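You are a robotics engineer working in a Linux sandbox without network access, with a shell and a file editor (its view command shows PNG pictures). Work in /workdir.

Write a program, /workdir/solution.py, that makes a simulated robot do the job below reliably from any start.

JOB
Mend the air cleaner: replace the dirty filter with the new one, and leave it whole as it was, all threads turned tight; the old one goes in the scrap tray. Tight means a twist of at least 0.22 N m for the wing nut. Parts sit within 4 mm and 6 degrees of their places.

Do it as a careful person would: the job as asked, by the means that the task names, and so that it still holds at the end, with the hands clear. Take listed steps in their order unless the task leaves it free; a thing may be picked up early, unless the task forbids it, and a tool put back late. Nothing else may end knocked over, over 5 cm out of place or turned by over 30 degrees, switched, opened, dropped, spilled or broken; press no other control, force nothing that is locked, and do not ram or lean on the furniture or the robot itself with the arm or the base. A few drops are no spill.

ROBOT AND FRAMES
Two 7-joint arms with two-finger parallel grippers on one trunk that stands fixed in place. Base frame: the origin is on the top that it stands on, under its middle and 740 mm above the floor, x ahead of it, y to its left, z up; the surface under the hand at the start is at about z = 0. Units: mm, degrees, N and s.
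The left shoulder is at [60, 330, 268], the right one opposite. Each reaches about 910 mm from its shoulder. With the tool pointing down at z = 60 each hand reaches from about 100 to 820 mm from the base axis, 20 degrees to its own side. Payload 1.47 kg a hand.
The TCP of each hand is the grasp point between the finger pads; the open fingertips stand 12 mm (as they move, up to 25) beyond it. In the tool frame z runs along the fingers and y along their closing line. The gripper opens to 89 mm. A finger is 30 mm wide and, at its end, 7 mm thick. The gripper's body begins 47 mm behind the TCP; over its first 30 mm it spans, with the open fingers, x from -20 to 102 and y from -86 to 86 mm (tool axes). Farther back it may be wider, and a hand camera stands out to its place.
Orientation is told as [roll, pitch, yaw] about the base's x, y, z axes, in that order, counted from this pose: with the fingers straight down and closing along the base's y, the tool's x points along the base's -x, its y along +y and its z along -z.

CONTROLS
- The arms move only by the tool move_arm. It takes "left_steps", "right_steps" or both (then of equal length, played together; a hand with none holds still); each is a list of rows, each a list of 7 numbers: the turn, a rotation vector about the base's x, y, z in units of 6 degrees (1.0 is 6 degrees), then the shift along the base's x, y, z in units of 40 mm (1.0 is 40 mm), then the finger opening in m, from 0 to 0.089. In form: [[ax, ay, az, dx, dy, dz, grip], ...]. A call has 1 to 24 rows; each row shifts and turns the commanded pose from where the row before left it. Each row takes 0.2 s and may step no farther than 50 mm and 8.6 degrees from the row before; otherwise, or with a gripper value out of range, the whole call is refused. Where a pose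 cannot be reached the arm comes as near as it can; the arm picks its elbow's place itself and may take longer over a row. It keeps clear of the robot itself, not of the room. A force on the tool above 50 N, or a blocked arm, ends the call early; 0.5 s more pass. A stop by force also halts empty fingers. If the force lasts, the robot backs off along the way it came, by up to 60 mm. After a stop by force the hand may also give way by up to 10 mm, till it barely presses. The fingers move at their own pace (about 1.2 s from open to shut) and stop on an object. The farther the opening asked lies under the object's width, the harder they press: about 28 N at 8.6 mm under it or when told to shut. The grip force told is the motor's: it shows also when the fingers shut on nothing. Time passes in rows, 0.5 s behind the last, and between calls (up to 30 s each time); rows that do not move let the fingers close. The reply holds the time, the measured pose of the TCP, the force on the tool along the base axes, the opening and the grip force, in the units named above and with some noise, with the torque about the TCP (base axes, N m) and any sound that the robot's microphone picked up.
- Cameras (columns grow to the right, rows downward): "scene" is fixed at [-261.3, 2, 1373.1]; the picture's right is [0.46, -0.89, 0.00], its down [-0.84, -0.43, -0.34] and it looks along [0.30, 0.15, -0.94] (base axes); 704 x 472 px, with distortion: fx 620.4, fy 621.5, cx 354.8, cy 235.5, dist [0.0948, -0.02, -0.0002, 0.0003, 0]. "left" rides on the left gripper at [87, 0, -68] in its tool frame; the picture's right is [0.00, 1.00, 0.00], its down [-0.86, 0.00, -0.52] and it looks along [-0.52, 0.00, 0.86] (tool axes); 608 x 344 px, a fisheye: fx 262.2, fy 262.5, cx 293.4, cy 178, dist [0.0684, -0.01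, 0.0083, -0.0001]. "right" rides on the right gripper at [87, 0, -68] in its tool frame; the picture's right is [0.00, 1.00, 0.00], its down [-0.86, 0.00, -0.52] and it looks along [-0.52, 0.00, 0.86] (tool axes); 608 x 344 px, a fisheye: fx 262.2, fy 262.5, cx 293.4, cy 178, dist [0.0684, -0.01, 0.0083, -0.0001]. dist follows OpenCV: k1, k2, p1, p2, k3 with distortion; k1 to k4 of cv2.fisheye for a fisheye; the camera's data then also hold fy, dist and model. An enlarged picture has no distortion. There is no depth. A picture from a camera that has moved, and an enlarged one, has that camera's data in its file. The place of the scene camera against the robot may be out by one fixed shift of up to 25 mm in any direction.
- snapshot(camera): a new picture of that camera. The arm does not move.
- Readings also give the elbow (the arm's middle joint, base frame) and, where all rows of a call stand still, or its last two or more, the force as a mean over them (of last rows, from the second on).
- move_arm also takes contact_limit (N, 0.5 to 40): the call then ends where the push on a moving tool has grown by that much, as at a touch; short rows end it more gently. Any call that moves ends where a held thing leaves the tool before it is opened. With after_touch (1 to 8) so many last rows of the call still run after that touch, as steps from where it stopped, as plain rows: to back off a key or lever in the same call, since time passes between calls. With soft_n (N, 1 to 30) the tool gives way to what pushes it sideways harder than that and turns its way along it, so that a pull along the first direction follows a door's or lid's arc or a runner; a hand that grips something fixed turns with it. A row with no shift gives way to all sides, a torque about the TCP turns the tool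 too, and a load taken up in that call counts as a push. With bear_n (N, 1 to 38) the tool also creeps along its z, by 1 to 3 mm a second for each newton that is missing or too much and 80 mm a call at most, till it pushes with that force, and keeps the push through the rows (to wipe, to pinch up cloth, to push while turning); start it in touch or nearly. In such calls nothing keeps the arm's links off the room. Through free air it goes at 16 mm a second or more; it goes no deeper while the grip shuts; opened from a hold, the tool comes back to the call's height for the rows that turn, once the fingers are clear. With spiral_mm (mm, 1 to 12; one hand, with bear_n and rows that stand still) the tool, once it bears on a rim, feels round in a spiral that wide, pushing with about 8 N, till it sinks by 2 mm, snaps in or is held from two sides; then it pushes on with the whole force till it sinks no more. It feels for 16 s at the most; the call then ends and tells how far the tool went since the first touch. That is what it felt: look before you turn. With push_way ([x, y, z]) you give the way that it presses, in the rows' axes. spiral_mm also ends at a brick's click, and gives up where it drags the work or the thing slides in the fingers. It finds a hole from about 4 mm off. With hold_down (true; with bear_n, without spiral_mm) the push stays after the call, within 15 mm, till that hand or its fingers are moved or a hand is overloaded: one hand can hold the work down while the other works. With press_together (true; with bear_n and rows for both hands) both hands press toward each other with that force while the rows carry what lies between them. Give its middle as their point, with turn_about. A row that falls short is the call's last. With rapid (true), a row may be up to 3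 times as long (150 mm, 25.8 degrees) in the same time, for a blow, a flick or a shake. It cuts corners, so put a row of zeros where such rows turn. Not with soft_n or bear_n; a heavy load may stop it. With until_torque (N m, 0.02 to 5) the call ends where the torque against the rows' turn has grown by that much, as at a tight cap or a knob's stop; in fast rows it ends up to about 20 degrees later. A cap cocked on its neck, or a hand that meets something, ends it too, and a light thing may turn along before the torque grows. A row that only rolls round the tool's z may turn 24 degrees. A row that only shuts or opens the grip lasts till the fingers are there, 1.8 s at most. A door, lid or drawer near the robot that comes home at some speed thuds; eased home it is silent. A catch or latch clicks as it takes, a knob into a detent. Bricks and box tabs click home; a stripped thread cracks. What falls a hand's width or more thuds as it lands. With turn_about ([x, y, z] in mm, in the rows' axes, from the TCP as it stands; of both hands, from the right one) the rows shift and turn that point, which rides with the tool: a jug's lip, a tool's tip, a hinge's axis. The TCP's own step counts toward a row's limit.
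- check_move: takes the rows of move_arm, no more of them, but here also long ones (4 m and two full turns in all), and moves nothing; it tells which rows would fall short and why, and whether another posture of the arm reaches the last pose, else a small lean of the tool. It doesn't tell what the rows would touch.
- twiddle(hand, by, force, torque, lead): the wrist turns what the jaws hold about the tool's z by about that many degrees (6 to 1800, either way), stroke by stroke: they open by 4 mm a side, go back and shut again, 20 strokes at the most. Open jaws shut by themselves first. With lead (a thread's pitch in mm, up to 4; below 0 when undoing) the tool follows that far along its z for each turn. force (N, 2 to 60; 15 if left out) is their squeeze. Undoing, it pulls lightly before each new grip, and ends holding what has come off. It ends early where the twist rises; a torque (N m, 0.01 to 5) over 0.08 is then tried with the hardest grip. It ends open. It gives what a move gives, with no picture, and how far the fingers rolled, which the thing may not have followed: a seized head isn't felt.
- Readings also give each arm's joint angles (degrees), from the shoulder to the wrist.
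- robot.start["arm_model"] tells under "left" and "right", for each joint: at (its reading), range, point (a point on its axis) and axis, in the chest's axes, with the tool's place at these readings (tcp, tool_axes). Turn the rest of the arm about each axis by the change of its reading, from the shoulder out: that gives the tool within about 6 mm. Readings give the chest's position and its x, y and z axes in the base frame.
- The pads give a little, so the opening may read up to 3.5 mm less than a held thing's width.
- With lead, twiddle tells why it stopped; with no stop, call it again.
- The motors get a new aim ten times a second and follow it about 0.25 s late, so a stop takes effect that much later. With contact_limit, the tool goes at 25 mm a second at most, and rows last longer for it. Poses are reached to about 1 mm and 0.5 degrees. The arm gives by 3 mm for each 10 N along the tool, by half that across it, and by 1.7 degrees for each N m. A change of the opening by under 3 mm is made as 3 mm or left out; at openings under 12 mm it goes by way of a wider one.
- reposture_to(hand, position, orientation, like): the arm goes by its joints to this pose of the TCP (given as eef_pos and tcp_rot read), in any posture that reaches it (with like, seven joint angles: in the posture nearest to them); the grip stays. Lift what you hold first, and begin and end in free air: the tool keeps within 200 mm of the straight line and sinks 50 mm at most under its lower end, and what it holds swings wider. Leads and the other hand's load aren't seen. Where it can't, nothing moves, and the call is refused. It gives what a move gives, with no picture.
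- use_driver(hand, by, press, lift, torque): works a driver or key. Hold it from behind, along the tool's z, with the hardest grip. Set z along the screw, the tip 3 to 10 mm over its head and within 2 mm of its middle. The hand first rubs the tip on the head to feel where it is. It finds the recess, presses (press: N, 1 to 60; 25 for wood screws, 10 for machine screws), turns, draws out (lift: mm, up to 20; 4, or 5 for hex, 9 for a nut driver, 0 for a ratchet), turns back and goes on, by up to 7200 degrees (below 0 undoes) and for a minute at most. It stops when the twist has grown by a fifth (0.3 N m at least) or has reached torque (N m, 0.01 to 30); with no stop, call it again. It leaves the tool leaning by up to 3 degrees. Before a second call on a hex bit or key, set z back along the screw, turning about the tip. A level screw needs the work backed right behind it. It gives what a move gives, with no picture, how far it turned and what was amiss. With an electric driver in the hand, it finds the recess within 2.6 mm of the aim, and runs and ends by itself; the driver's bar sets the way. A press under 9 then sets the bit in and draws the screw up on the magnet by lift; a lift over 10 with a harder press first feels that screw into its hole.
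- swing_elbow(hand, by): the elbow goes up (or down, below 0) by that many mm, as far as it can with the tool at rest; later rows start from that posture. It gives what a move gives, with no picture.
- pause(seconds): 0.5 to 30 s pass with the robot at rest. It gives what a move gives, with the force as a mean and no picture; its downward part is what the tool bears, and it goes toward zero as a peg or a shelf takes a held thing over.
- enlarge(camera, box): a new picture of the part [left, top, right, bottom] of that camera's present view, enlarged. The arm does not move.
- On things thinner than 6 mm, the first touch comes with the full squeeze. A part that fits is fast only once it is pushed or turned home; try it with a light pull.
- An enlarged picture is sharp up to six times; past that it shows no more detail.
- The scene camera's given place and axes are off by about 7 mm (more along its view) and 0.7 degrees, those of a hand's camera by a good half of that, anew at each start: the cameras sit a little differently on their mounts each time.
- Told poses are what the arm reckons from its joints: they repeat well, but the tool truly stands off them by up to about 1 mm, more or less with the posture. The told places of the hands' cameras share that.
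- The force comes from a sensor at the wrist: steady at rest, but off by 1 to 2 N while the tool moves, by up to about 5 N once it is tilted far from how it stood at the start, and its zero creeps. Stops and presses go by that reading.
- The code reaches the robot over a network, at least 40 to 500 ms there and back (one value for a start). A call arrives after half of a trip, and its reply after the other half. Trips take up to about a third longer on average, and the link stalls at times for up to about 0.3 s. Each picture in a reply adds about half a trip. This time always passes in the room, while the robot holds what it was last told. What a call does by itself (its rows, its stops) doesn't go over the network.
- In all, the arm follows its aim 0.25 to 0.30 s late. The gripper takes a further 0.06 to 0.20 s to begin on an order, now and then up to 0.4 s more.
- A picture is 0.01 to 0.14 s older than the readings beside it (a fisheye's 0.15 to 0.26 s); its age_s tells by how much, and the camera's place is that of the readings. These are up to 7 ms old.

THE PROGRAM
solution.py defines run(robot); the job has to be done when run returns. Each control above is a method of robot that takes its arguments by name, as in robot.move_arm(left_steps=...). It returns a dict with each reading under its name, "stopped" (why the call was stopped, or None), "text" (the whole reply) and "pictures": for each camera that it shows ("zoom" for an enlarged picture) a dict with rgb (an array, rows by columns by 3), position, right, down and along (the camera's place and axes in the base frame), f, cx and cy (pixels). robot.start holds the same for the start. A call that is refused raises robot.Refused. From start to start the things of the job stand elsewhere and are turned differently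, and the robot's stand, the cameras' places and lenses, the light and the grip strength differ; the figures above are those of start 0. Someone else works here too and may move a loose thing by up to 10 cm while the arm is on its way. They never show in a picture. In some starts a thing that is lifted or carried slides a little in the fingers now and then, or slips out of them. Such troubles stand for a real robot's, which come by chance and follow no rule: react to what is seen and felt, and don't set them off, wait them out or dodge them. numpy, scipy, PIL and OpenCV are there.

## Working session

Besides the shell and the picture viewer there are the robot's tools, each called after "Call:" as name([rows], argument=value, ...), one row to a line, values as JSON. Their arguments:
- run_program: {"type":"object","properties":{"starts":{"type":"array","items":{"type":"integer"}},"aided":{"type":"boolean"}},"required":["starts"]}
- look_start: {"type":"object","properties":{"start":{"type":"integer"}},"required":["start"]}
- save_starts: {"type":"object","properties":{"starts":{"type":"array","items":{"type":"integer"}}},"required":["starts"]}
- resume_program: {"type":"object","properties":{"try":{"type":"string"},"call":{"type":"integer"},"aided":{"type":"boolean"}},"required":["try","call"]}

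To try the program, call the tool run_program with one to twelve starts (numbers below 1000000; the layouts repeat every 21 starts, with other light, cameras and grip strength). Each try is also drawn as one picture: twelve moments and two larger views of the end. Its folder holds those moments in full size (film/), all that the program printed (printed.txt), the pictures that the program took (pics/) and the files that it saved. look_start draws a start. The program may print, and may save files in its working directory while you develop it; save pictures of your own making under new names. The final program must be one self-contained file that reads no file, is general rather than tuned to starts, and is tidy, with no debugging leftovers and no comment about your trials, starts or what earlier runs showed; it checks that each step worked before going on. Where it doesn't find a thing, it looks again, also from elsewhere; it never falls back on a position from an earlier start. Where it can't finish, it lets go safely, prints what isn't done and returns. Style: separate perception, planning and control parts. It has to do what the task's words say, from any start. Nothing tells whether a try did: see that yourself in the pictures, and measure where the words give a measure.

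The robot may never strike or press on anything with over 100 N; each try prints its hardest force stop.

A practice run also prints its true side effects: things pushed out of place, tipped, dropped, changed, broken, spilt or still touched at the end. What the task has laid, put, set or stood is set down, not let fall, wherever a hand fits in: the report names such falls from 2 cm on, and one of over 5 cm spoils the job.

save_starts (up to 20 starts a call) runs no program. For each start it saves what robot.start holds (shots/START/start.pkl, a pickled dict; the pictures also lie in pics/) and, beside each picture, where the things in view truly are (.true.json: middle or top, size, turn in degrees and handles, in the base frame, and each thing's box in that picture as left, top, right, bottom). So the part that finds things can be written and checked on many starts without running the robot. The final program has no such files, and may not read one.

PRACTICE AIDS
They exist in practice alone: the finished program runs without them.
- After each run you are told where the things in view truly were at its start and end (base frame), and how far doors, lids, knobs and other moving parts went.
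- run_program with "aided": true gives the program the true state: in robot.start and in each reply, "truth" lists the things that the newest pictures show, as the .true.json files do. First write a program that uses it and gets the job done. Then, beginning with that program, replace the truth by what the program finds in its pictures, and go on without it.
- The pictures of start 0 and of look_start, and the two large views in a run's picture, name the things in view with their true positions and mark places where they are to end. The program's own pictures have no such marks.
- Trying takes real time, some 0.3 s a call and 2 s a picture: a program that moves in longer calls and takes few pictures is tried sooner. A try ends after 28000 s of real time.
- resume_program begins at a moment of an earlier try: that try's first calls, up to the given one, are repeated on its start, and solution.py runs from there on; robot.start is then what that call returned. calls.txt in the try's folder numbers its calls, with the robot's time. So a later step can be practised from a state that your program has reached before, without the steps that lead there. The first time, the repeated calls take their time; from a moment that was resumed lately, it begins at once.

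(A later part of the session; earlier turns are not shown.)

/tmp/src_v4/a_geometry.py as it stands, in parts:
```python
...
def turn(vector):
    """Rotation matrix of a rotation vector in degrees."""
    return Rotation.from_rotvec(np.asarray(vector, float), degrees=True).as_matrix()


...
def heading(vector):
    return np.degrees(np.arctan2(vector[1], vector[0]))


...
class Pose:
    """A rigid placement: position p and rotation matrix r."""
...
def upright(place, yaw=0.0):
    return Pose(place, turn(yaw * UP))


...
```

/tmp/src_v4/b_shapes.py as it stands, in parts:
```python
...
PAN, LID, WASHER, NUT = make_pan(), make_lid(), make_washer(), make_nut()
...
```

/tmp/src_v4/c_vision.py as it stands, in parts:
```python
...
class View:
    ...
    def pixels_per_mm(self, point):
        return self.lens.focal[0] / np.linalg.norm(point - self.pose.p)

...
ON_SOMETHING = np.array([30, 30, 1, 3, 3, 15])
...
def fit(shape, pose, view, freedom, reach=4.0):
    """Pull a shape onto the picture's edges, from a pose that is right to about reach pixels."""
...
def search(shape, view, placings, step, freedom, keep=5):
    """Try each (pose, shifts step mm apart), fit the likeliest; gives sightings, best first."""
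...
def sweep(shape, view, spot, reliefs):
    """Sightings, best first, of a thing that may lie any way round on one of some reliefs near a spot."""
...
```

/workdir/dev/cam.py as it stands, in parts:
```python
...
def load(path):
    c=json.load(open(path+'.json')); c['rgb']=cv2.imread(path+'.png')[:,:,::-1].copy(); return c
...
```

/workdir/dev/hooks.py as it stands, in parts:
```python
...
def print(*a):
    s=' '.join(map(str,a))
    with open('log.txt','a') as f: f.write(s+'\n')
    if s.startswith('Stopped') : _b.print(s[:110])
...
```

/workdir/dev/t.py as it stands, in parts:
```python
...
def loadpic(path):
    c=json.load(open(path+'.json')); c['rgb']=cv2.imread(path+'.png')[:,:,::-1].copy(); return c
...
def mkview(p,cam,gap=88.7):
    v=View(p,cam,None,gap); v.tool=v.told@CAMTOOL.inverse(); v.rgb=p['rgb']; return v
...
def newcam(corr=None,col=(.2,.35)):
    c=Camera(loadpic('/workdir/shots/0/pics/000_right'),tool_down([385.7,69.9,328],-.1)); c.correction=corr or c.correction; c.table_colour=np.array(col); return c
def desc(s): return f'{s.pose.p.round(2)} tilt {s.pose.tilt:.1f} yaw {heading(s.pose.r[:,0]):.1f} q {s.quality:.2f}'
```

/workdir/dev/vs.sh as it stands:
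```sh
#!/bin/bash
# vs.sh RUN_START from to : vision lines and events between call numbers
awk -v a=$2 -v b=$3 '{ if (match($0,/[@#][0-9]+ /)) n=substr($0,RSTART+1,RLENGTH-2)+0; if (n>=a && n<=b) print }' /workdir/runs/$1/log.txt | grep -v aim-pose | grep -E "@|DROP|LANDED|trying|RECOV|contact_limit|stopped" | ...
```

View /workdir/dev/v.png

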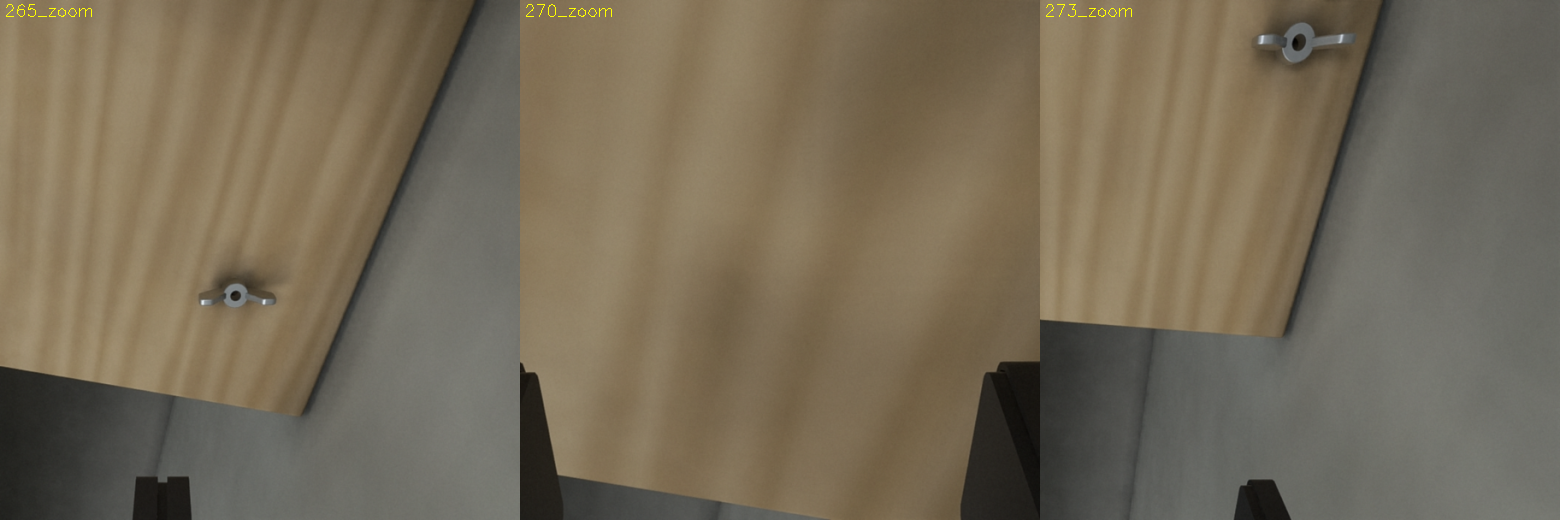

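```bash
cd /workdir && grep calib runs/039_start5/log.txt | head -2 | cut -c1-200; cat > /tmp/s5.py <<'E'
exec(open('/workdir/dev/t.py').read())
import re
def camof(run,k=0):
    l=[x for x in open(f'/workdir/runs/{run}/log.txt') if 'calib' in x][k]
    m=re.search(r'\] \[([^\]]*)\] \[([^\]]*)\] colour \[([^\]]*)\]',l)
    p=np.array(m[1].split(),float); r=eval('['+m[2]+']'); c=eval('['+m[3]+']')
    cam=newcam(Pose(p,turn(r)),c); cam.calibrated=True; return cam
cam=camof('039_start5')
v=mkview(loadpic('/workdir/runs/039_start5/pics/273_zoom'),cam,58)
print(v.lens.size, v.pixels_per_mm(np.array([606,-247,0.])))
t=upright([606,-247,0],5)
print(desc(fit(NUT,t,v,ON_SOMETHING,5)))
zero=lambda p: np.zeros(p.shape[:-1])
t0=time.time()
for s in sweep(NUT,v,np.array([570,-321,0.]),[zero]): print(desc(s))
print(time.time()-t0)
E
python3 /tmp/s5.py
```

```text
   calib [156.81, 169.08, 55.2] [ 0.9 -1.4  6.7] [-0.1, -0.14, -0.1] colour [0.14000000059604645, 0.25999999046325684] [[-0.0, -0.0, 0.1], [0.0, -0.0, -0.2], [-0.1, 0.0, 0.3], [0.1, 0.0, -0.1]]
[608 608] 1.7529225535021657
[ 606.44 -247.37   -0.28] tilt 1.3 yaw 5.2 q 0.74
[ 606.26 -246.52   -0.43] tilt 6.2 yaw 10.6 q 0.59
[ 631.69 -255.34    7.4 ] tilt 92.8 yaw -146.6 q 0.38
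[ 651.71 -392.52   11.43] tilt 114.3 yaw -133.7 q 0.32
6.428755283355713
```

```bash
cd /workdir && cat >> dev/t.py <<'E'
import re
def camof(run,k=0):
    l=[x for x in open(f'/workdir/runs/{run}/log.txt') if 'calib' in x][k]
    m=re.search(r'\] \[([^\]]*)\] \[([^\]]*)\] colour \[([^\]]*)\]',l)
    p=np.array(m[1].split(),float); r=eval('['+m[2]+']'); c=eval('['+m[3]+']')
    cam=newcam(Pose(p,turn(r)),c); cam.calibrated=True; return cam
E
cat > /tmp/s5.py <<'E'
exec(open('/workdir/dev/t.py').read())
cam=camof('039_start5')
v=mkview(loadpic('/workdir/runs/039_start5/pics/273_zoom'),cam,58)
zero=lambda p: np.zeros(p.shape[:-1])
_fit=fit
L=[]
def fit(shape,pose,view,fr,reach=4.):
    s=_fit(shape,pose,view,fr,reach); L.append((pose,s)); return s
for spot in ([569.3,-320.4,0],[568,-319,0]):
    L.clear()
    for s in sweep(NUT,v,np.array(spot),[zero]): print(desc(s))
    for i,(p,s) in enumerate(L): print('   ',i,p.p.round(0),round(p.tilt),round(heading(p.r[:,0])),'->',round(s.quality,2))
E
python3 /tmp/s5.py | head -48
```

```text
[ 606.27 -247.32   -0.23] tilt 0.8 yaw 4.9 q 0.68
[ 632.36 -255.13    7.58] tilt 91.6 yaw -146.5 q 0.37
[ 651.3  -392.93   11.14] tilt 114.5 yaw -133.5 q 0.30
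    0 [ 612. -248.    4.] 33 0 -> 0.56
    1 [ 605. -248.   -0.] 0 0 -> 0.68
    2 [ 612. -247.    4.] 33 15 -> 0.6
    3 [ 605. -248.   -0.] 0 15 -> 0.6
    4 [ 611. -245.    4.] 33 30 -> 0.47
    5 [ 596. -248.    4.] 33 180 -> 0.44
    6 [ 608. -253.    4.] 33 -165 -> 0.3
    7 [ 596. -250.    4.] 33 -165 -> 0.42
    8 [ 612. -250.    4.] 33 -15 -> 0.41
    9 [ 629. -257.    8.] 90 -165 -> 0.34
    10 [ 610. -244.    4.] 33 45 -> 0.37
    11 [ 640. -394.   11.] 113 -135 -> 0.23
    12 [ 649. -394.   11.] 113 -135 -> 0.3
    13 [ 605. -248.   -0.] 0 165 -> 0.46
    14 [ 644. -244.    8.] 90 -30 -> 0.29
    15 [ 617. -250.    4.] 33 -165 -> 0.31
    16 [ 655. -401.    8.] 90 -120 -> 0.3
    17 [ 600. -252.    4.] 33 -150 -> 0.37
    18 [ 629. -256.   11.] 113 -165 -> 0.3
    19 [ 642. -401.   11.] 113 -120 -> 0.29
    20 [ 611. -252.    4.] 33 -30 -> 0.41
    21 [ 623. -263.    8.] 90 180 -> 0.29
    22 [ 611. -269.    8.] 90 180 -> 0.28
    23 [ 557. -403.    8.] 90 -30 -> 0.25
    24 [ 596. -251.   -0.] 0 15 -> 0.31
    25 [ 632. -256.    8.] 90 -150 -> 0.37
    26 [ 617. -251.    8.] 90 -135 -> 0.32
    27 [ 646. -395.   11.] 113 -105 -> 0.23
    28 [ 596. -248.   -0.] 0 0 -> 0.38
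    29 [ 650. -407.    8.] 90 -135 -> 0.25
    30 [ 645. -258.   11.] 113 -60 -> 0.29
    31 [ 605. -248.   -0.] 0 30 -> 0.46
    32 [ 617. -266.    8.] 90 -165 -> 0.29
    33 [ 596. -254.    4.] 33 -120 -> 0.34
    34 [ 646. -386.   11.] 113 -105 -> 0.22
    35 [ 597. -245.    4.] 33 -60 -> 0.39
    36 [ 646. -263.   11.] 113 -90 -> 0.27
    37 [ 643. -261.   11.] 113 -75 -> 0.34
    38 [ 642. -389.   11.] 113 -120 -> 0.21
    39 [ 632. -255.   11.] 113 -150 -> 0.3
[ 606.54 -247.34   -0.55] tilt 1.4 yaw 5.2 q 0.74
[ 631.36 -256.05    7.39] tilt 90.4 yaw -148.1 q 0.36
[ 642.42 -397.72   11.47] tilt 116.8 yaw -149.2 q 0.32
    0 [ 607. -247.   -0.] 0 0 -> 0.74
    1 [ 607. -247.   -0.] 0 15 -> 0.51
```

```bash
cd /workdir && python3 - <<'E'
import cv2,numpy as np
a=cv2.imread('shots/5/pics/000_scene.png'); b=cv2.imread('shots/10/pics/000_scene.png')
cv2.imwrite('dev/v.png',cv2.resize(np.hstack([a,b]),None,fx=1.35,fy=1.35,interpolation=cv2.INTER_CUBIC))
E
ls runs/039_start5/film
```

```text
00_0s.png
01_22s.png
02_39s.png
03_64s.png
04_98s.png
05_125s.png
06_148s.png
07_184s.png
08_215s.png
09_265s.png
10_314s.png
11_382s.png
```

View /workdir/dev/v.png

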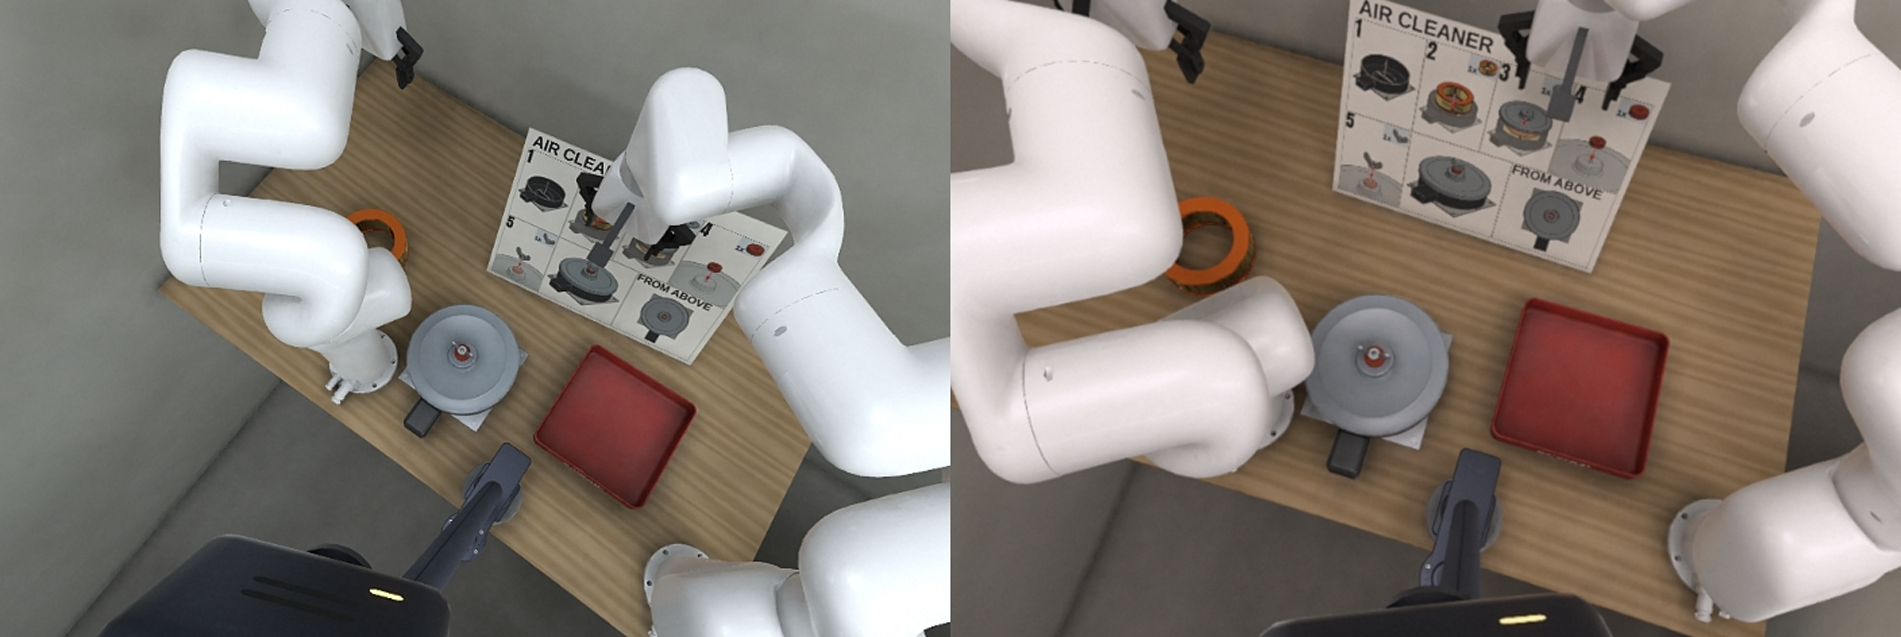

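```bash
cd /workdir && ls -t dev | head -50; ls -t /tmp/*.py | head -30; ls runs | awk -F_ '{print $1}' | uniq -c | tr '\n' ' '; df -h /workdir | tail -1; nproc
```

```text
v.png
t.py
vs.sh
x3.py
hooks.py
x6.py
sw.py
v2.png
v1.png
x5.py
js.sh
x4.py
ds.sh
dt.sh
x2.py
q.py
t9.py
t8.py
lg.sh
t7.py
ed.py
t6.py
x1.py
t5.py
mk.sh
t4.py
t3.py
t2.py
t1.py
ba5.py
ba4.py
ba3.pkl
ba3.py
e16.py
ba2.py
ba.py
hough.py
e15.py
v3.png
v4.png
e14.py
e13.py
e12.py
e11.py
e10.py
e9.py
e8.py
e7.py
e6.py
lib0.py
/tmp/s5.py
/tmp/k.py
/tmp/solution_v4.py
/tmp/e.py
      1 003       1 004       1 005       1 006       1 007       1 008       1 009       1 010       1 011       1 012       1 013       1 014       1 015       1 016       1 017       1 018       1 019       1 020       2 021       2 022       6 023      12 024       3 025       3 026       5 027       4 028       4 029       4 030       4 031       4 032      12 033       8 034       6 035      12 036       4 037       1 038      12 039 /dev/vda        252G  4.4G   77G   6% /
2
```

```bash
cd /workdir && grep -h -E "far corner" runs/03[0-9]_*/log.txt | sed 's/.*parking//' | sort | uniq -c | sort -k6 | cut -c1-150 | head -70
```

```text
      1  {'lid': [440.0, -270.0], 'wing nut': [300.0, 170.0], 'washer': [300.0, 60.0]}
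      1  {'lid': [450.0, -260.0], 'wing nut': [300.0, 170.0], 'washer': [300.0, 60.0]}
      3  {'lid': [410.0, -290.0], 'wing nut': [300.0, 170.0], 'washer': [300.0, 60.0]}
      5  {'lid': [390.0, -300.0], 'wing nut': [300.0, 170.0], 'washer': [300.0, 60.0]}
      1  {'lid': [440.0, -270.0], 'wing nut': [300.0, 170.0], 'washer': [300.0, 70.0]}
      1  {'lid': [460.0, -260.0], 'wing nut': [300.0, 170.0], 'washer': [300.0, 70.0]}
      2  {'lid': [450.0, -270.0], 'wing nut': [300.0, 170.0], 'washer': [300.0, 70.0]}
      1  {'lid': [420.0, -280.0], 'wing nut': [310.0, 170.0], 'washer': [300.0, 60.0]}
      1  {'lid': [430.0, -280.0], 'wing nut': [310.0, 170.0], 'washer': [300.0, 60.0]}
      1  {'lid': [450.0, -270.0], 'wing nut': [310.0, 170.0], 'washer': [300.0, 60.0]}
      1  {'lid': [470.0, -260.0], 'wing nut': [310.0, 170.0], 'washer': [300.0, 60.0]}
      1  {'lid': [480.0, -170.0], 'wing nut': [310.0, 170.0], 'washer': [300.0, 60.0]}
      1  {'lid': [480.0, -180.0], 'wing nut': [310.0, 170.0], 'washer': [300.0, 60.0]}
      1  {'lid': [480.0, -80.0], 'wing nut': [310.0, 170.0], 'washer': [300.0, 60.0]}
      2  {'lid': [470.0, -250.0], 'wing nut': [310.0, 170.0], 'washer': [300.0, 60.0]}
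      2  {'lid': [480.0, -110.0], 'wing nut': [310.0, 170.0], 'washer': [300.0, 60.0]}
      3  {'lid': [480.0, -140.0], 'wing nut': [310.0, 170.0], 'washer': [300.0, 60.0]}
      3  {'lid': [480.0, -230.0], 'wing nut': [310.0, 170.0], 'washer': [300.0, 60.0]}
      1  {'lid': [450.0, -260.0], 'wing nut': [310.0, 170.0], 'washer': [310.0, 70.0]}
      1  {'lid': [480.0, -190.0], 'wing nut': [310.0, 170.0], 'washer': [310.0, 70.0]}
      1  {'lid': [480.0, -210.0], 'wing nut': [310.0, 170.0], 'washer': [310.0, 70.0]}
      1  {'lid': [480.0, -80.0], 'wing nut': [310.0, 170.0], 'washer': [310.0, 70.0]}
      3  {'lid': [470.0, -250.0], 'wing nut': [310.0, 170.0], 'washer': [310.0, 70.0]}
      3  {'lid': [480.0, -160.0], 'wing nut': [350.0, -290.0], 'washer': [300.0, 180.0]}
      1  {'lid': [480.0, -160.0], 'wing nut': [350.0, -290.0], 'washer': [300.0, 210.0]}
      1  {'lid': [480.0, -160.0], 'wing nut': [350.0, -290.0], 'washer': [440.0, -330.0]}
      3  {'lid': [480.0, -120.0], 'wing nut': [370.0, -270.0], 'washer': [460.0, -290.0]}
      1  {'lid': [480.0, -100.0], 'wing nut': [380.0, -260.0], 'washer': [300.0, 190.0]}
      1  {'lid': [390.0, -300.0], 'wing nut': [570.0, -320.0], 'washer': [290.0, 60.0]}
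      5  {'lid': [390.0, -300.0], 'wing nut': [570.0, -320.0], 'washer': [300.0, 60.0]}
```

```bash
cd /workdir && grep -n "DROP 7" runs/039_start6/log.txt | head -2; n=$(grep -A3 "DROP 7" runs/039_start6/log.txt | grep -oE "#[0-9]+" | head -1 | tr -d '#'); echo $n; dev/vs.sh 039_start6 $n 9999 150 | head -70; grep "survey_for scrap" runs/039_start6/log.txt | cut -c1-250
```

```text
1124:DROP 7 wing nut from [291.  173.   84.4]
635
LANDED ([261, 184, 7], 90, 79, [0, 14])
 @639 sweep nut: [267.9 192.2 3.8] tilt 31.1 yaw -56 q 0.50 / [185.8 184.3 96.2] tilt 95.6 yaw -54 q 0.36 TRUE [261, 184, 7] z[0, 14] tilt 90 yaw 79
 @642 ex nut: [270.7 182.1 -0.7] tilt 34.2 yaw 73 q 0.33 TRUE [261, 184, 7] z[0, 14] tilt 90 yaw 79
 @650 ex nut: [179.5 187.4 88.1] tilt 97.1 yaw 120 q 0.20 TRUE [261, 184, 7] z[0, 14] tilt 90 yaw 79
 @654 ex nut: [228.8 253.5 3.8] tilt 32 yaw 119 q 0.27 TRUE [261, 184, 7] z[0, 14] tilt 90 yaw 79
 @657 sweep nut: [267.9 183.4 3.5] tilt 37.9 yaw 75 q 0.50 / [424.1 252.8 4.5] tilt 8.7 yaw 49 q 0.42 TRUE [261, 184, 7] z[0, 14] tilt 90 yaw 79
 @661 ex nut: [257.7 182.7 -6.7] tilt 50.2 yaw 69 q 0.27 TRUE [261, 184, 7] z[0, 14] tilt 90 yaw 79
 @665 ex nut: [448.7 239.2 -44. ] tilt 12.6 yaw 105 q 0.38 TRUE [261, 184, 7] z[0, 14] tilt 90 yaw 79
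 @669 ex nut: [257.1 208.4 20.6] tilt 27 yaw 100 q 0.29 TRUE [261, 184, 7] z[0, 14] tilt 90 yaw 79
 @672 sweep nut: [128.1 178.1 96.6] tilt 93.8 yaw 77 q 0.44 / [139.3 150.7 102.3] tilt 91.5 yaw 147 q 0.44 TRUE [261, 184, 7] z[0, 14] tilt 90 yaw 79
 @678 ex nut: [124.7 174.1 82.7] tilt 99 yaw 91 q 0.20 TRUE [261, 184, 7] z[0, 14] tilt 90 yaw 79
 @682 ex nut: [148.8 150.2 98.8] tilt 98 yaw -33 q 0.20 TRUE [261, 184, 7] z[0, 14] tilt 90 yaw 79
 @685 ex nut: [172.9 204.9 111.8] tilt 92.6 yaw -19 q 0.30 TRUE [261, 184, 7] z[0, 14] tilt 90 yaw 79
 @689 sweep nut: [237.9 92.5 79.6] tilt 117.4 yaw -144 q 0.41 / [213.3 -77.8 11.4] tilt 89.9 yaw -26 q 0.30 TRUE [261, 184, 7] z[0, 14] tilt 90 yaw 79
 @694 ex nut: [210.4 102.4 103.7] tilt 124.5 yaw 105 q 0.11 TRUE [261, 184, 7] z[0, 14] tilt 90 yaw 79
 @698 sweep nut: [454.9 128.7 56.7] tilt 12.6 yaw 86 q 0.44 / [434.5 -22.2 61.6] tilt 88.7 yaw 92 q 0.42 TRUE [261, 184, 7] z[0, 14] tilt 90 yaw 79
 @701 ex nut: [464.2 136.6 38.7] tilt 20.4 yaw 87 q 0.32 TRUE [261, 184, 7] z[0, 14] tilt 90 yaw 79
 @705 ex nut: [451.6 -27.3 52. ] tilt 103.1 yaw 101 q 0.38 TRUE [261, 184, 7] z[0, 14] tilt 90 yaw 79
 @710 ex nut: [498.7 136.2 18.5] tilt 94.3 yaw 114 q 0.40 TRUE [261, 184, 7] z[0, 14] tilt 90 yaw 79
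 @715 sweep nut: [422.1 46.9 7.9] tilt 34.8 yaw -98 q 0.59 / [421.4 -24.9 3.6] tilt 37.7 yaw 96 q 0.46 TRUE [261, 184, 7] z[0, 14] tilt 90 yaw 79
 @719 ex nut: [424.2 28.9 -12.8] tilt 23 yaw -92 q 0.49 TRUE [261, 184, 7] z[0, 14] tilt 90 yaw 79
 @722 ex nut: [420.3 44. 22.1] tilt 18.1 yaw -94 q 0.46 TRUE [261, 184, 7] z[0, 14] tilt 90 yaw 79
 @726 ex nut: [493.9 46.5 -96.3] tilt 0 yaw -18 q 0.36 TRUE [261, 184, 7] z[0, 14] tilt 90 yaw 79
 @729 ex nut: [429.6 -24.3 15.9] tilt 43.6 yaw -91 q 0.30 TRUE [261, 184, 7] z[0, 14] tilt 90 yaw 79
 @732 ex nut: [ 474. -95.8 -161. ] tilt 0 yaw 104 q 0.21 TRUE [261, 184, 7] z[0, 14] tilt 90 yaw 79
 @736 sweep nut: [643.3 1. 7.8] tilt 86.9 yaw 89 q 0.60 / [667.8 -31.6 3.7] tilt 32.7 yaw -39 q 0.57 TRUE [261, 184, 7] z[0, 14] tilt 90 yaw 79
 #738 r 7 p[584.9, -0.9, 313.2] r[1.7, 1.1, -122.4] F[-4, -0.8, 1.6] g54.4 stopped in row 7 (right hand): the force on the tool passed its limit at 67
 the right hand was stopped on its way; trying again
 #741 r 6 p[583.1, 5.9, 327.9] r[2.1, 3.9, -124.7] F[0.5, 0.3, 1.4] g57.6 stopped in row 3 (right hand): the force on the tool passed its limit at 63 
 the right hand was stopped on its way; trying again
 #744 r 6 p[588.3, 21.3, 361.3] r[5.2, 10.8, -130.1] F[2.1, 4.1, 4] g57.6 stopped in row 3 (right hand): the force on the tool passed its limit at 83 
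Stopped, because the right hand was stopped on its way
   @58 survey_for scrap tray: [ 220.8 -109.4   -0. ] tilt 0.0 yaw 90 q 0.70 (8.1s)  TRUE [217.0, -110.0, 20.0] z[0.0, 40.0] tilt 0 yaw -90.0
```

View /workdir/runs/039_start6/film.png

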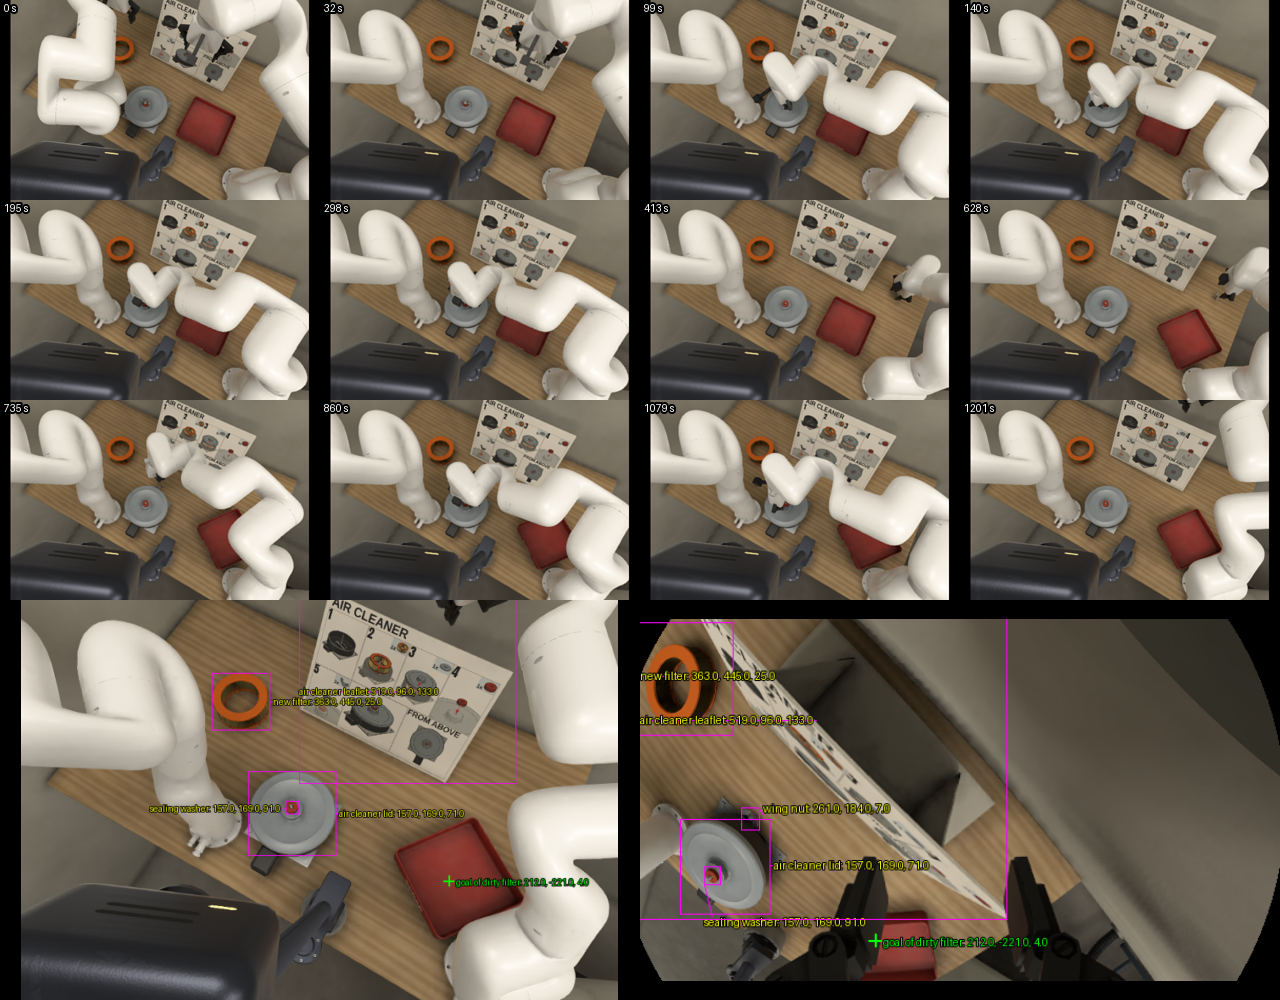

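```bash
cd /workdir && head -3 runs/039_start6/calls.txt | cut -c1-200; python3 - <<'E'
import json,glob,re
for f in sorted(glob.glob('runs/039_start6/pics/*.json'))[:3]: print(f, list(json.load(open(f)).keys()))
E
grep -E " 41[0-9]\.[0-9] | 62[0-9]\.[0-9] " runs/039_start6/calls.txt | cut -c1-100 | head -20
```

```text
1 1.0 s move_arm
2 3.1 s move_arm
3 4.2 s swing_elbow
runs/039_start6/pics/000_left.json ['position', 'right', 'down', 'along', 'f', 'cx', 'cy', 'fy', 'dist', 'model', 'age_s']
runs/039_start6/pics/000_right.json ['position', 'right', 'down', 'along', 'f', 'cx', 'cy', 'fy', 'dist', 'model', 'age_s']
runs/039_start6/pics/000_scene.json ['position', 'right', 'down', 'along', 'f', 'cx', 'cy', 'fy', 'dist', 'model', 'age_s']
261 411.4 s move_arm
262 412.6 s move_arm
263 414.8 s move_arm
264 417.7 s move_arm
387 620.5 s move_arm
388 621.6 s move_arm
389 623.1 s move_arm
390 624.3 s move_arm
391 626.4 s move_arm
392 628.5 s move_arm
393 629.7 s move_arm
```

```bash
cd /workdir && awk '{ if (match($0,/[@#][0-9]+ /)) n=substr($0,RSTART+1,RLENGTH-2)+0; if (n>=225 && n<=370) print }' runs/039_start6/log.txt | grep -v aim-pose | sed -E 's/ T[-0-9.]+//; s/ q\[[^]]*\]//; s/\([0-9.]+s\)//; s/  +/ /g; s/contact_limit/cl/; s/examine/ex/; s/wing nut/nut/; s/\.[0-9]\b//g' | grep -v -E " r [13] p" | cut -c1-130 | head -120
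```

```text
 #226 r 2 p[204, 174, 189] r[0, -0, -61] F[-0, 0, 0] g52 E[103, -223, 542] 
DROP 1 nut from [204 174 116]
 (injected); trying again
LANDED ([204, 176, 80], 0, 29, [68, 92])
 @232 sweep nut: [203 175 68] tilt 1 yaw 28 q 0.69 / [162 196 96. ] tilt 87 yaw -14 q 0.45 TRUE [204, 176, 80] z[68, 92] tilt 0 ya
 @235 ex nut: [203 176 68] tilt 0 yaw 29 q 0.73 TRUE [204, 176, 80] z[68, 92] tilt 0 yaw 29
 #236 r 6 p[209, 175, 168] r[0, -0, -21] F[-0, 0, 0] g0 E[113, -218, 539] 
 #237 r 4 p[211, 175, 125] r[-0, 0, -10] F[-0, 0, 0] g0 E[121, -203, 530] 
 #239 r 12 {'cl': 4} p[212, 174, 96] r[0, -0, -10] F[-0, 0, 0] g55 E[127, -193, 524] 
 #241 r 2 {'cl': 12} p[211, 174, 104] r[0, -0, -10] F[-0, 0, -0] g15 E[125, -196, 526] 
 #242 r 16 p[352, -55, 81] r[-0, -0, -56] F[-0, 0, -0] g15 E[105, -288, 559] 
 #243 r 10 p[383, -209, 47] r[0, 0, -98] F[-0, 0, -0] g15 E[100, -317, 563] 
 #244 r 7 p[440, -261, 46] r[0, 0, -127] F[-0, 0, -0] g15 E[135, -311, 556] 
 #245 r 2 p[470, -259, 46] r[0, 0, -133] F[-0, 0, 0] g15 E[156, -303, 549] 
 #246 r 18 {'cl': 3} p[469, -259, 29] r[0, 0, -133] F[-0, 0, 0] g15 E[168, -294, 543] stopped in row 15 (right hand): the force on
 #247 r 6 {'cl': 3} p[470, -260, 28] r[0, 0, -133] F[-0, 0, 0] g14 E[168, -294, 543] stopped in row 3 (right hand): the force on t
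 #250 r 7 p[470, -259, 87] r[0, 0, -169] F[-0, 0, 0] g56 E[127, -313, 558] 
 #251 r 7 p[470, -259, 87] r[0, 0, 148] F[-0, 0, 0] g56 E[127, -313, 557] 
 @255 ex nut: [ 476 -252 0] tilt 0 yaw -131 q 0.77 TRUE [477, -253, 12] z[0, 24] tilt 0 yaw -132
 @258 ex nut: [ 476 -253 0] tilt 0 yaw -131 q 0.78 TRUE [477, -253, 12] z[0, 24] tilt 0 yaw -132
 #259 r 2 p[476, -253, 55] r[0, 0, 138] F[-0, 0, 0] g59 E[154, -298, 549] 
 #260 r 12 {'cl': 4} p[477, -252, 26] r[0, 0, 138] F[-0, 0, 0] g59 E[174, -289, 540] 
 #262 r 3 {'cl': 12} p[476, -252, 35] r[0, 0, 138] F[-0, 0, 0] g45 E[167, -292, 543] 
 #263 r 7 p[403, -239, 42] r[-0, 0, 178] F[-0, 0, 0] g45 E[114, -315, 560] 
 #264 r 11 p[361, -150, 82] r[0, -0, -124] F[-0, 0, 0] g45 E[75, -325, 565] 
 #265 r 14 p[286, 34, 81] r[0, -0, -54] F[0, 0, 0] g45 E[107, -262, 554] 
 #266 r 11 p[156, 169, 148] r[0, 0, -10] F[-0, 0, 0] g45 E[98, -222, 543] 
 @268 ex_held nut: [156 168 121] tilt 0 yaw 80 q 0.69 TRUE [156, 169, 134] z[122, 146] tilt 0 yaw 80
 #273 r 14 {'cl': 3} p[157, 170, 128] r[0, 0, -10] F[1, -0, 0] g45 E[103, -213, 538] stopped in row 7 (right hand): the force on t
 #274 r 9 {'cl': 3} p[157, 170, 128] r[0, 0, -10] F[0, 0, 0] g45 E[103, -213, 538] stopped in row 3 (right hand): the force on the
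 #279 r 6 {'bear_n': 5} p[157, 170, 128] r[0, 0, -10] F[0, 1, 3] g45 E[103, -214, 539] 
 #280 r 12 {'bear_n': 5} p[157, 170, 127] r[-0, 0, 178] F[0, 2, 3] g45 E[84, -210, 539] 
 @294 ex nut: [157 170 101] tilt 0 yaw -91 q 0.74 TRUE [157, 170, 113] z[101, 125] tilt 0 yaw -91
RECOVERED
 @297 ex nut: [157 170. 101] tilt 0 yaw -91 q 0.74 TRUE [157, 170, 113] z[101, 125] tilt 0 yaw -91
 #298 r 2 p[158, 169, 156] r[0, -0, 179] F[-0, 0, 0] g58 E[84, -221, 544] 
 #299 r 12 {'cl': 4} p[156, 170, 128] r[-0, 0, 179] F[-0, 0, 0] g58 E[85, -211, 540] 
 #302 r 10 p[157, 170, 129] r[0, 0, -0] F[3, -1, 2] g45 E[110, -215, 538] 
 #307 r 4 {'cl': 12} p[156, 170, 144] r[0, 0, -0] F[-0, 0, -0] g45 E[107, -220, 541] 
 #308 r 8 p[196, 174, 149] r[-0, 0, -46] F[-0, 0, 0] g45 E[113, -214, 537] 
 #310 r 2 p[195, 174, 194] r[-0, 0, -46] F[0, 0, 0] g52 E[105, -228, 544] 
DROP 2 nut from [196 175 121]
 (injected); trying again
 #314 r REPOS p[196, 174, 229] r[0, 0, -46] F[0, 0, 0] g0 E[91, -233, 548] 
 #315 r 2 p[195, 175, 229] r[0, 0, -55] F[-0, 0, 0] g0 E[91, -233, 548] 
LANDED ([196, 175, 80], 0, 46, [68, 92])
 @317 sweep nut: [195 174 67] tilt 1 yaw 46 q 0.77 / [159 197 96] tilt 85 yaw -11 q 0.46 TRUE [196, 175, 80] z[68, 92] tilt 0 yaw 
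 @320 ex nut: [195 174 68] tilt 0 yaw -133 q 0.71 TRUE [196, 175, 80] z[68, 92] tilt 0 yaw 46
 #321 r 6 p[200, 174, 169] r[0, -0, -22] F[-0, 0, 0] g0 E[98, -217, 541] 
 #322 r 6 p[203, 174, 124] r[0, -0, 0] F[-0, 0, 0] g0 E[109, -202, 532] 
 #324 r 12 {'cl': 4} p[203, 173, 95] r[-0, -0, 0] F[-0, 0, 0] g55 E[111, -190, 526] 
 #326 r 7 {'cl': 12} p[203, 174, 123] r[0, -0, 0] F[0, 0, -0] g15 E[107, -201, 532] 
 #327 r 16 p[348, -54, 83] r[0, 0, -46] F[-0, 0, 0] g15 E[101, -290, 560] 
 #328 r 10 p[382, -209, 46] r[0, -0, -89] F[-0, 0, 0] g15 E[101, -318, 563] 
 #329 r 7 p[440, -261, 46] r[0, -0, -118] F[-0, 0, 0] g15 E[134, -307, 555] 
 #330 r 2 p[469, -260, 46] r[0, -0, -124] F[-0, 0, 0] g15 E[154, -291, 548] 
 #331 r 18 {'cl': 3} p[469, -260, 26] r[0, -0, -124] F[-0, 0, 0] g15 E[168, -282, 541] stopped in row 16 (right hand): the force o
 #334 r 7 p[469, -259, 85] r[0, 0, -160] F[-0, 0, 0] g55 E[128, -309, 557] 
 #335 r 7 p[469, -259, 84] r[0, 0, 157] F[0, 0, 0] g55 E[128, -309, 557] 
 @339 ex nut: [ 473 -255 0] tilt 0 yaw -112 q 0.73 TRUE [474, -255, 12] z[0, 24] tilt 0 yaw -112
 #340 r 2 p[473, -254, 54] r[0, 0, 158] F[-0, 0, 0] g58 E[150, -292, 549] 
 #341 r 12 {'cl': 4} p[473, -254, 26] r[0, 0, 157] F[-0, 0, 0] g58 E[169, -275, 540] 
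 #343 r 3 {'cl': 12} p[473, -254, 35] r[0, 0, 157] F[-0, 0, 0] g45 E[163, -280, 543] 
 #344 r 8 p[380, -166, 46] r[0, -0, 167] F[-0, 0, -0] g45 E[110, -303, 560] 
 #345 r 8 p[341, -30, 81] r[-0, -0, 179] F[-0, 0, 0] g45 E[106, -277, 557] 
 #346 r 13 p[310, 170, 111] r[0, 0, -169] F[-0, 0, -0] g45 E[130, -176, 513] 
 @348 ex_held nut: [310 169 85. ] tilt 0 yaw -81 q 0.82 TRUE [311, 170, 97] z[85, 109] tilt 1 yaw -80
 #349 r 5 p[310, 169, 39] r[0, 0, -169] F[-0, 0, 0] g45 E[143, -150, 491] 
 #353 r 7 {'cl': 3} p[309, 170, 26] r[0, 0, -169] F[-0, 0, 0] g45 E[145, -145, 485] stopped in row 5 (right hand): the force on th
 @358 ex nut: [310. 170 -0] tilt 0 yaw -80 q 0.77 TRUE [310, 170, 12] z[0, 24] tilt 0 yaw -80
RECOVERED
 @361 ex nut: [310 170 -0. ] tilt 0 yaw 100 q 0.76 TRUE [310, 170, 12] z[0, 24] tilt 0 yaw -80
 #362 r 2 p[310, 169, 55] r[0, 0, -170] F[0, 0, -0] g58 E[141, -157, 496] 
 #363 r 12 {'cl': 4} p[310, 170, 26] r[0, 0, -170] F[-0, 0, 0] g58 E[146, -146, 485] 
 #365 r 3 {'cl': 12} p[310, 170, 36] r[0, 0, -170] F[-0, 0, -0] g45 E[144, -150, 489] 
 #366 r 8 p[279, 173, 110] r[0, 0, -138] F[-0, 0, -0] g45 E[131, -185, 518] 
 #368 r 2 p[278, 173, 156] r[0, 0, -138] F[0, 0, 0] g52 E[124, -199, 528] 
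DROP 3 nut from [278 173 83]
 (injected); trying again
```

```bash
cd /workdir && awk '{ if (match($0,/[@#][0-9]+ /)) n=substr($0,RSTART+1,RLENGTH-2)+0; if (n>=369 && n<=400) print }' runs/039_start6/log.txt | grep -v aim-pose | sed -E 's/ T[-0-9.]+//; s/ q\[[^]]*\]//; s/\([0-9.]+s\)//; s/  +/ /g; s/contact_limit/cl/; s/examine/ex/; s/wing nut/nut/; s/\.[0-9]\b//g' | cut -c1-130 | head -60; ls runs/039_start6/pics/*.png | sed 's/.*\///' | tr '\n' ' '
```

```text
 #369 r 1 p[279, 174, 156] r[0, 0, -138] F[-0, 0, 0] g0 E[124, -199, 528] 
DROP 3 nut from [278 173 83]
 (injected); trying again
 #370 r 3 p[279, 174, 156] r[0, 0, -138] F[-0, 0, 0] g0 E[124, -199, 528] 
 #371 r 5 p[279, 173, 230] r[0, 0, -138] F[-0, 0, -0] g0 E[116, -215, 537] 
 #372 r 1 p[278, 174, 229] r[0, 0, -138] F[-0, 0, 0] g0 E[116, -215, 537] 
LANDED ([279, 174, 12], 0, -46, [0, 24])
 @374 sweep nut: [279 173 -0] tilt 2 yaw 135 q 0.76 / [180 152 96] tilt 95 yaw -138 q 0.42 TRUE [279, 174, 12] z[0, 24] tilt 0 yaw
 #375 r 4 p[279, 174, 122] r[-0, 0, -138] F[0, 0, 0] g0 E[127, -188, 521] 
 @377 ex nut: [279. 173 -0] tilt 0 yaw 134 q 0.81 TRUE [279, 174, 12] z[0, 24] tilt 0 yaw -46
 #378 r 7 p[286, 174, 130] r[-0, -0, -170] F[-0, 0, 0] g0 E[123, -187, 521] 
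 #379 r 2 p[287, 175, 55] r[0, -0, -170] F[0, 0, 0] g0 E[136, -158, 499] 
 #380 r 1 p[287, 175, 55] r[0, 0, -170] F[-0, 0, -0] g56 E[135, -158, 499] 
 #381 r 12 {'cl': 4} p[287, 175, 27] r[0, 0, -170] F[-0, 0, 0] g56 E[140, -146, 488] 
 #382 r 1 p[287, 175, 27] r[0, 0, -170] F[0, 0, 0] g15 E[140, -147, 488] 
 #383 r 3 {'cl': 12} p[287, 174, 37] r[0, 0, -170] F[-0, 0, -0] g15 E[139, -151, 492] 
 #384 r 16 p[331, -27, 83] r[0, -0, -169] F[0, 1, 0] g14 E[102, -282, 559] 
 #385 r 8 p[375, -166, 74] r[0, 0, -167] F[-0, 1, 0] g14 E[87, -324, 564] 
 #386 r 8 p[469, -260, 46] r[0, -0, -166] F[0, 0, -0] g14 E[153, -290, 548] 
 #387 r 18 {'cl': 3} p[469, -259, 38] r[0, 0, -166] F[-0, 0, 0] g14 E[160, -286, 545] stopped in row 9 (right hand): the force on 
 #388 r 12 {'cl': 3} p[469, -259, 37] r[0, -0, -166] F[-0, 0, 0] g14 E[160, -286, 545] stopped in row 3 (right hand): the force on
 #389 r 1 p[469, -259, 37] r[0, -0, -166] F[-0, 0, 0] g56 E[160, -286, 545] 
 #390 r 3 p[469, -259, 73] r[0, 0, -166] F[-0, 0, -0] g56 E[135, -304, 555] 
 #391 r 7 p[470, -259, 96] r[0, 0, 157] F[-0, 0, 0] g56 E[121, -314, 559] 
 #392 r 7 p[470, -259, 96] r[0, 0, 115] F[-0, 0, 0] g56 E[122, -314, 559] 
 #393 r 3 p[470, -260, 87] r[0, 0, 103] F[-0, 0, -0] g56 E[127, -310, 557] 
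 #394 r 1 p[470, -260, 87] r[0, 0, 103] F[-0, 0, 0] g56 E[127, -310, 557] 
 @396 ex nut: [ 467. -261. 0] tilt 0 yaw -166 q 0.75 TRUE [467, -260, 12] z[0, 24] tilt 0 yaw 14
 #397 r 2 p[467, -260, 76] r[0, 0, 104] F[0, 0, 0] g56 E[132, -306, 556] 
 @399 ex nut: [ 467 -261 0] tilt 0 yaw -166 q 0.76 TRUE [467, -260, 12] z[0, 24] tilt 0 yaw 14
 #400 r 2 p[467, -260, 55] r[0, 0, 104] F[-0, 0, 0] g56 E[145, -297, 551] 
000_left.png 000_right.png 000_scene.png 030_right.png 036_right.png 042_right.png 048_right.png 056_zoom.png 059_zoom.png 065_zoom.png 071_zoom.png 079_zoom.png 096_zoom.png 241_zoom.png 251_zoom.png 255_zoom.png 269_zoom.png 272_zoom.png 294_zoom.png 297_zoom.png 308_zoom.png 335_zoom.png 339_zoom.png 360_zoom.png 363_zoom.png 383_zoom.png 393_zoom.png 403_zoom.png 407_zoom.png 420_zoom.png 424_zoom.png 444_zoom.png 447_zoom.png 458_zoom.png 486_zoom.png 489_zoom.png 509_zoom.png 512_zoom.png 516_zoom.png 537_zoom.png 540_zoom.png 553_zoom.png 557_zoom.png 568_zoom.png 596_zoom.png 599_zoom.png 622_zoom.png 625_zoom.png 629_zoom.png 641_zoom.png 647_zoom.png 658_zoom.png 669_zoom.png 679_zoom.png 682_zoom.png 695_zoom.png 699_zoom.png 707_zoom.png 711_zoom.png 714_zoom.png 718_zoom.png 722_zoom.png 726_zoom.png 729_zoom.png 736_zoom.png 740_zoom.png 743_zoom.png 747_zoom.png 752_zoom.png 756_zoom.png 759_zoom.png 763_zoom.png 769_zoom.png 774_zoom.png 778_zoom.png 781_zoom.png 785_zoom.png 788_zoom.png 791_zoom.png 795_zoom.png 
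```

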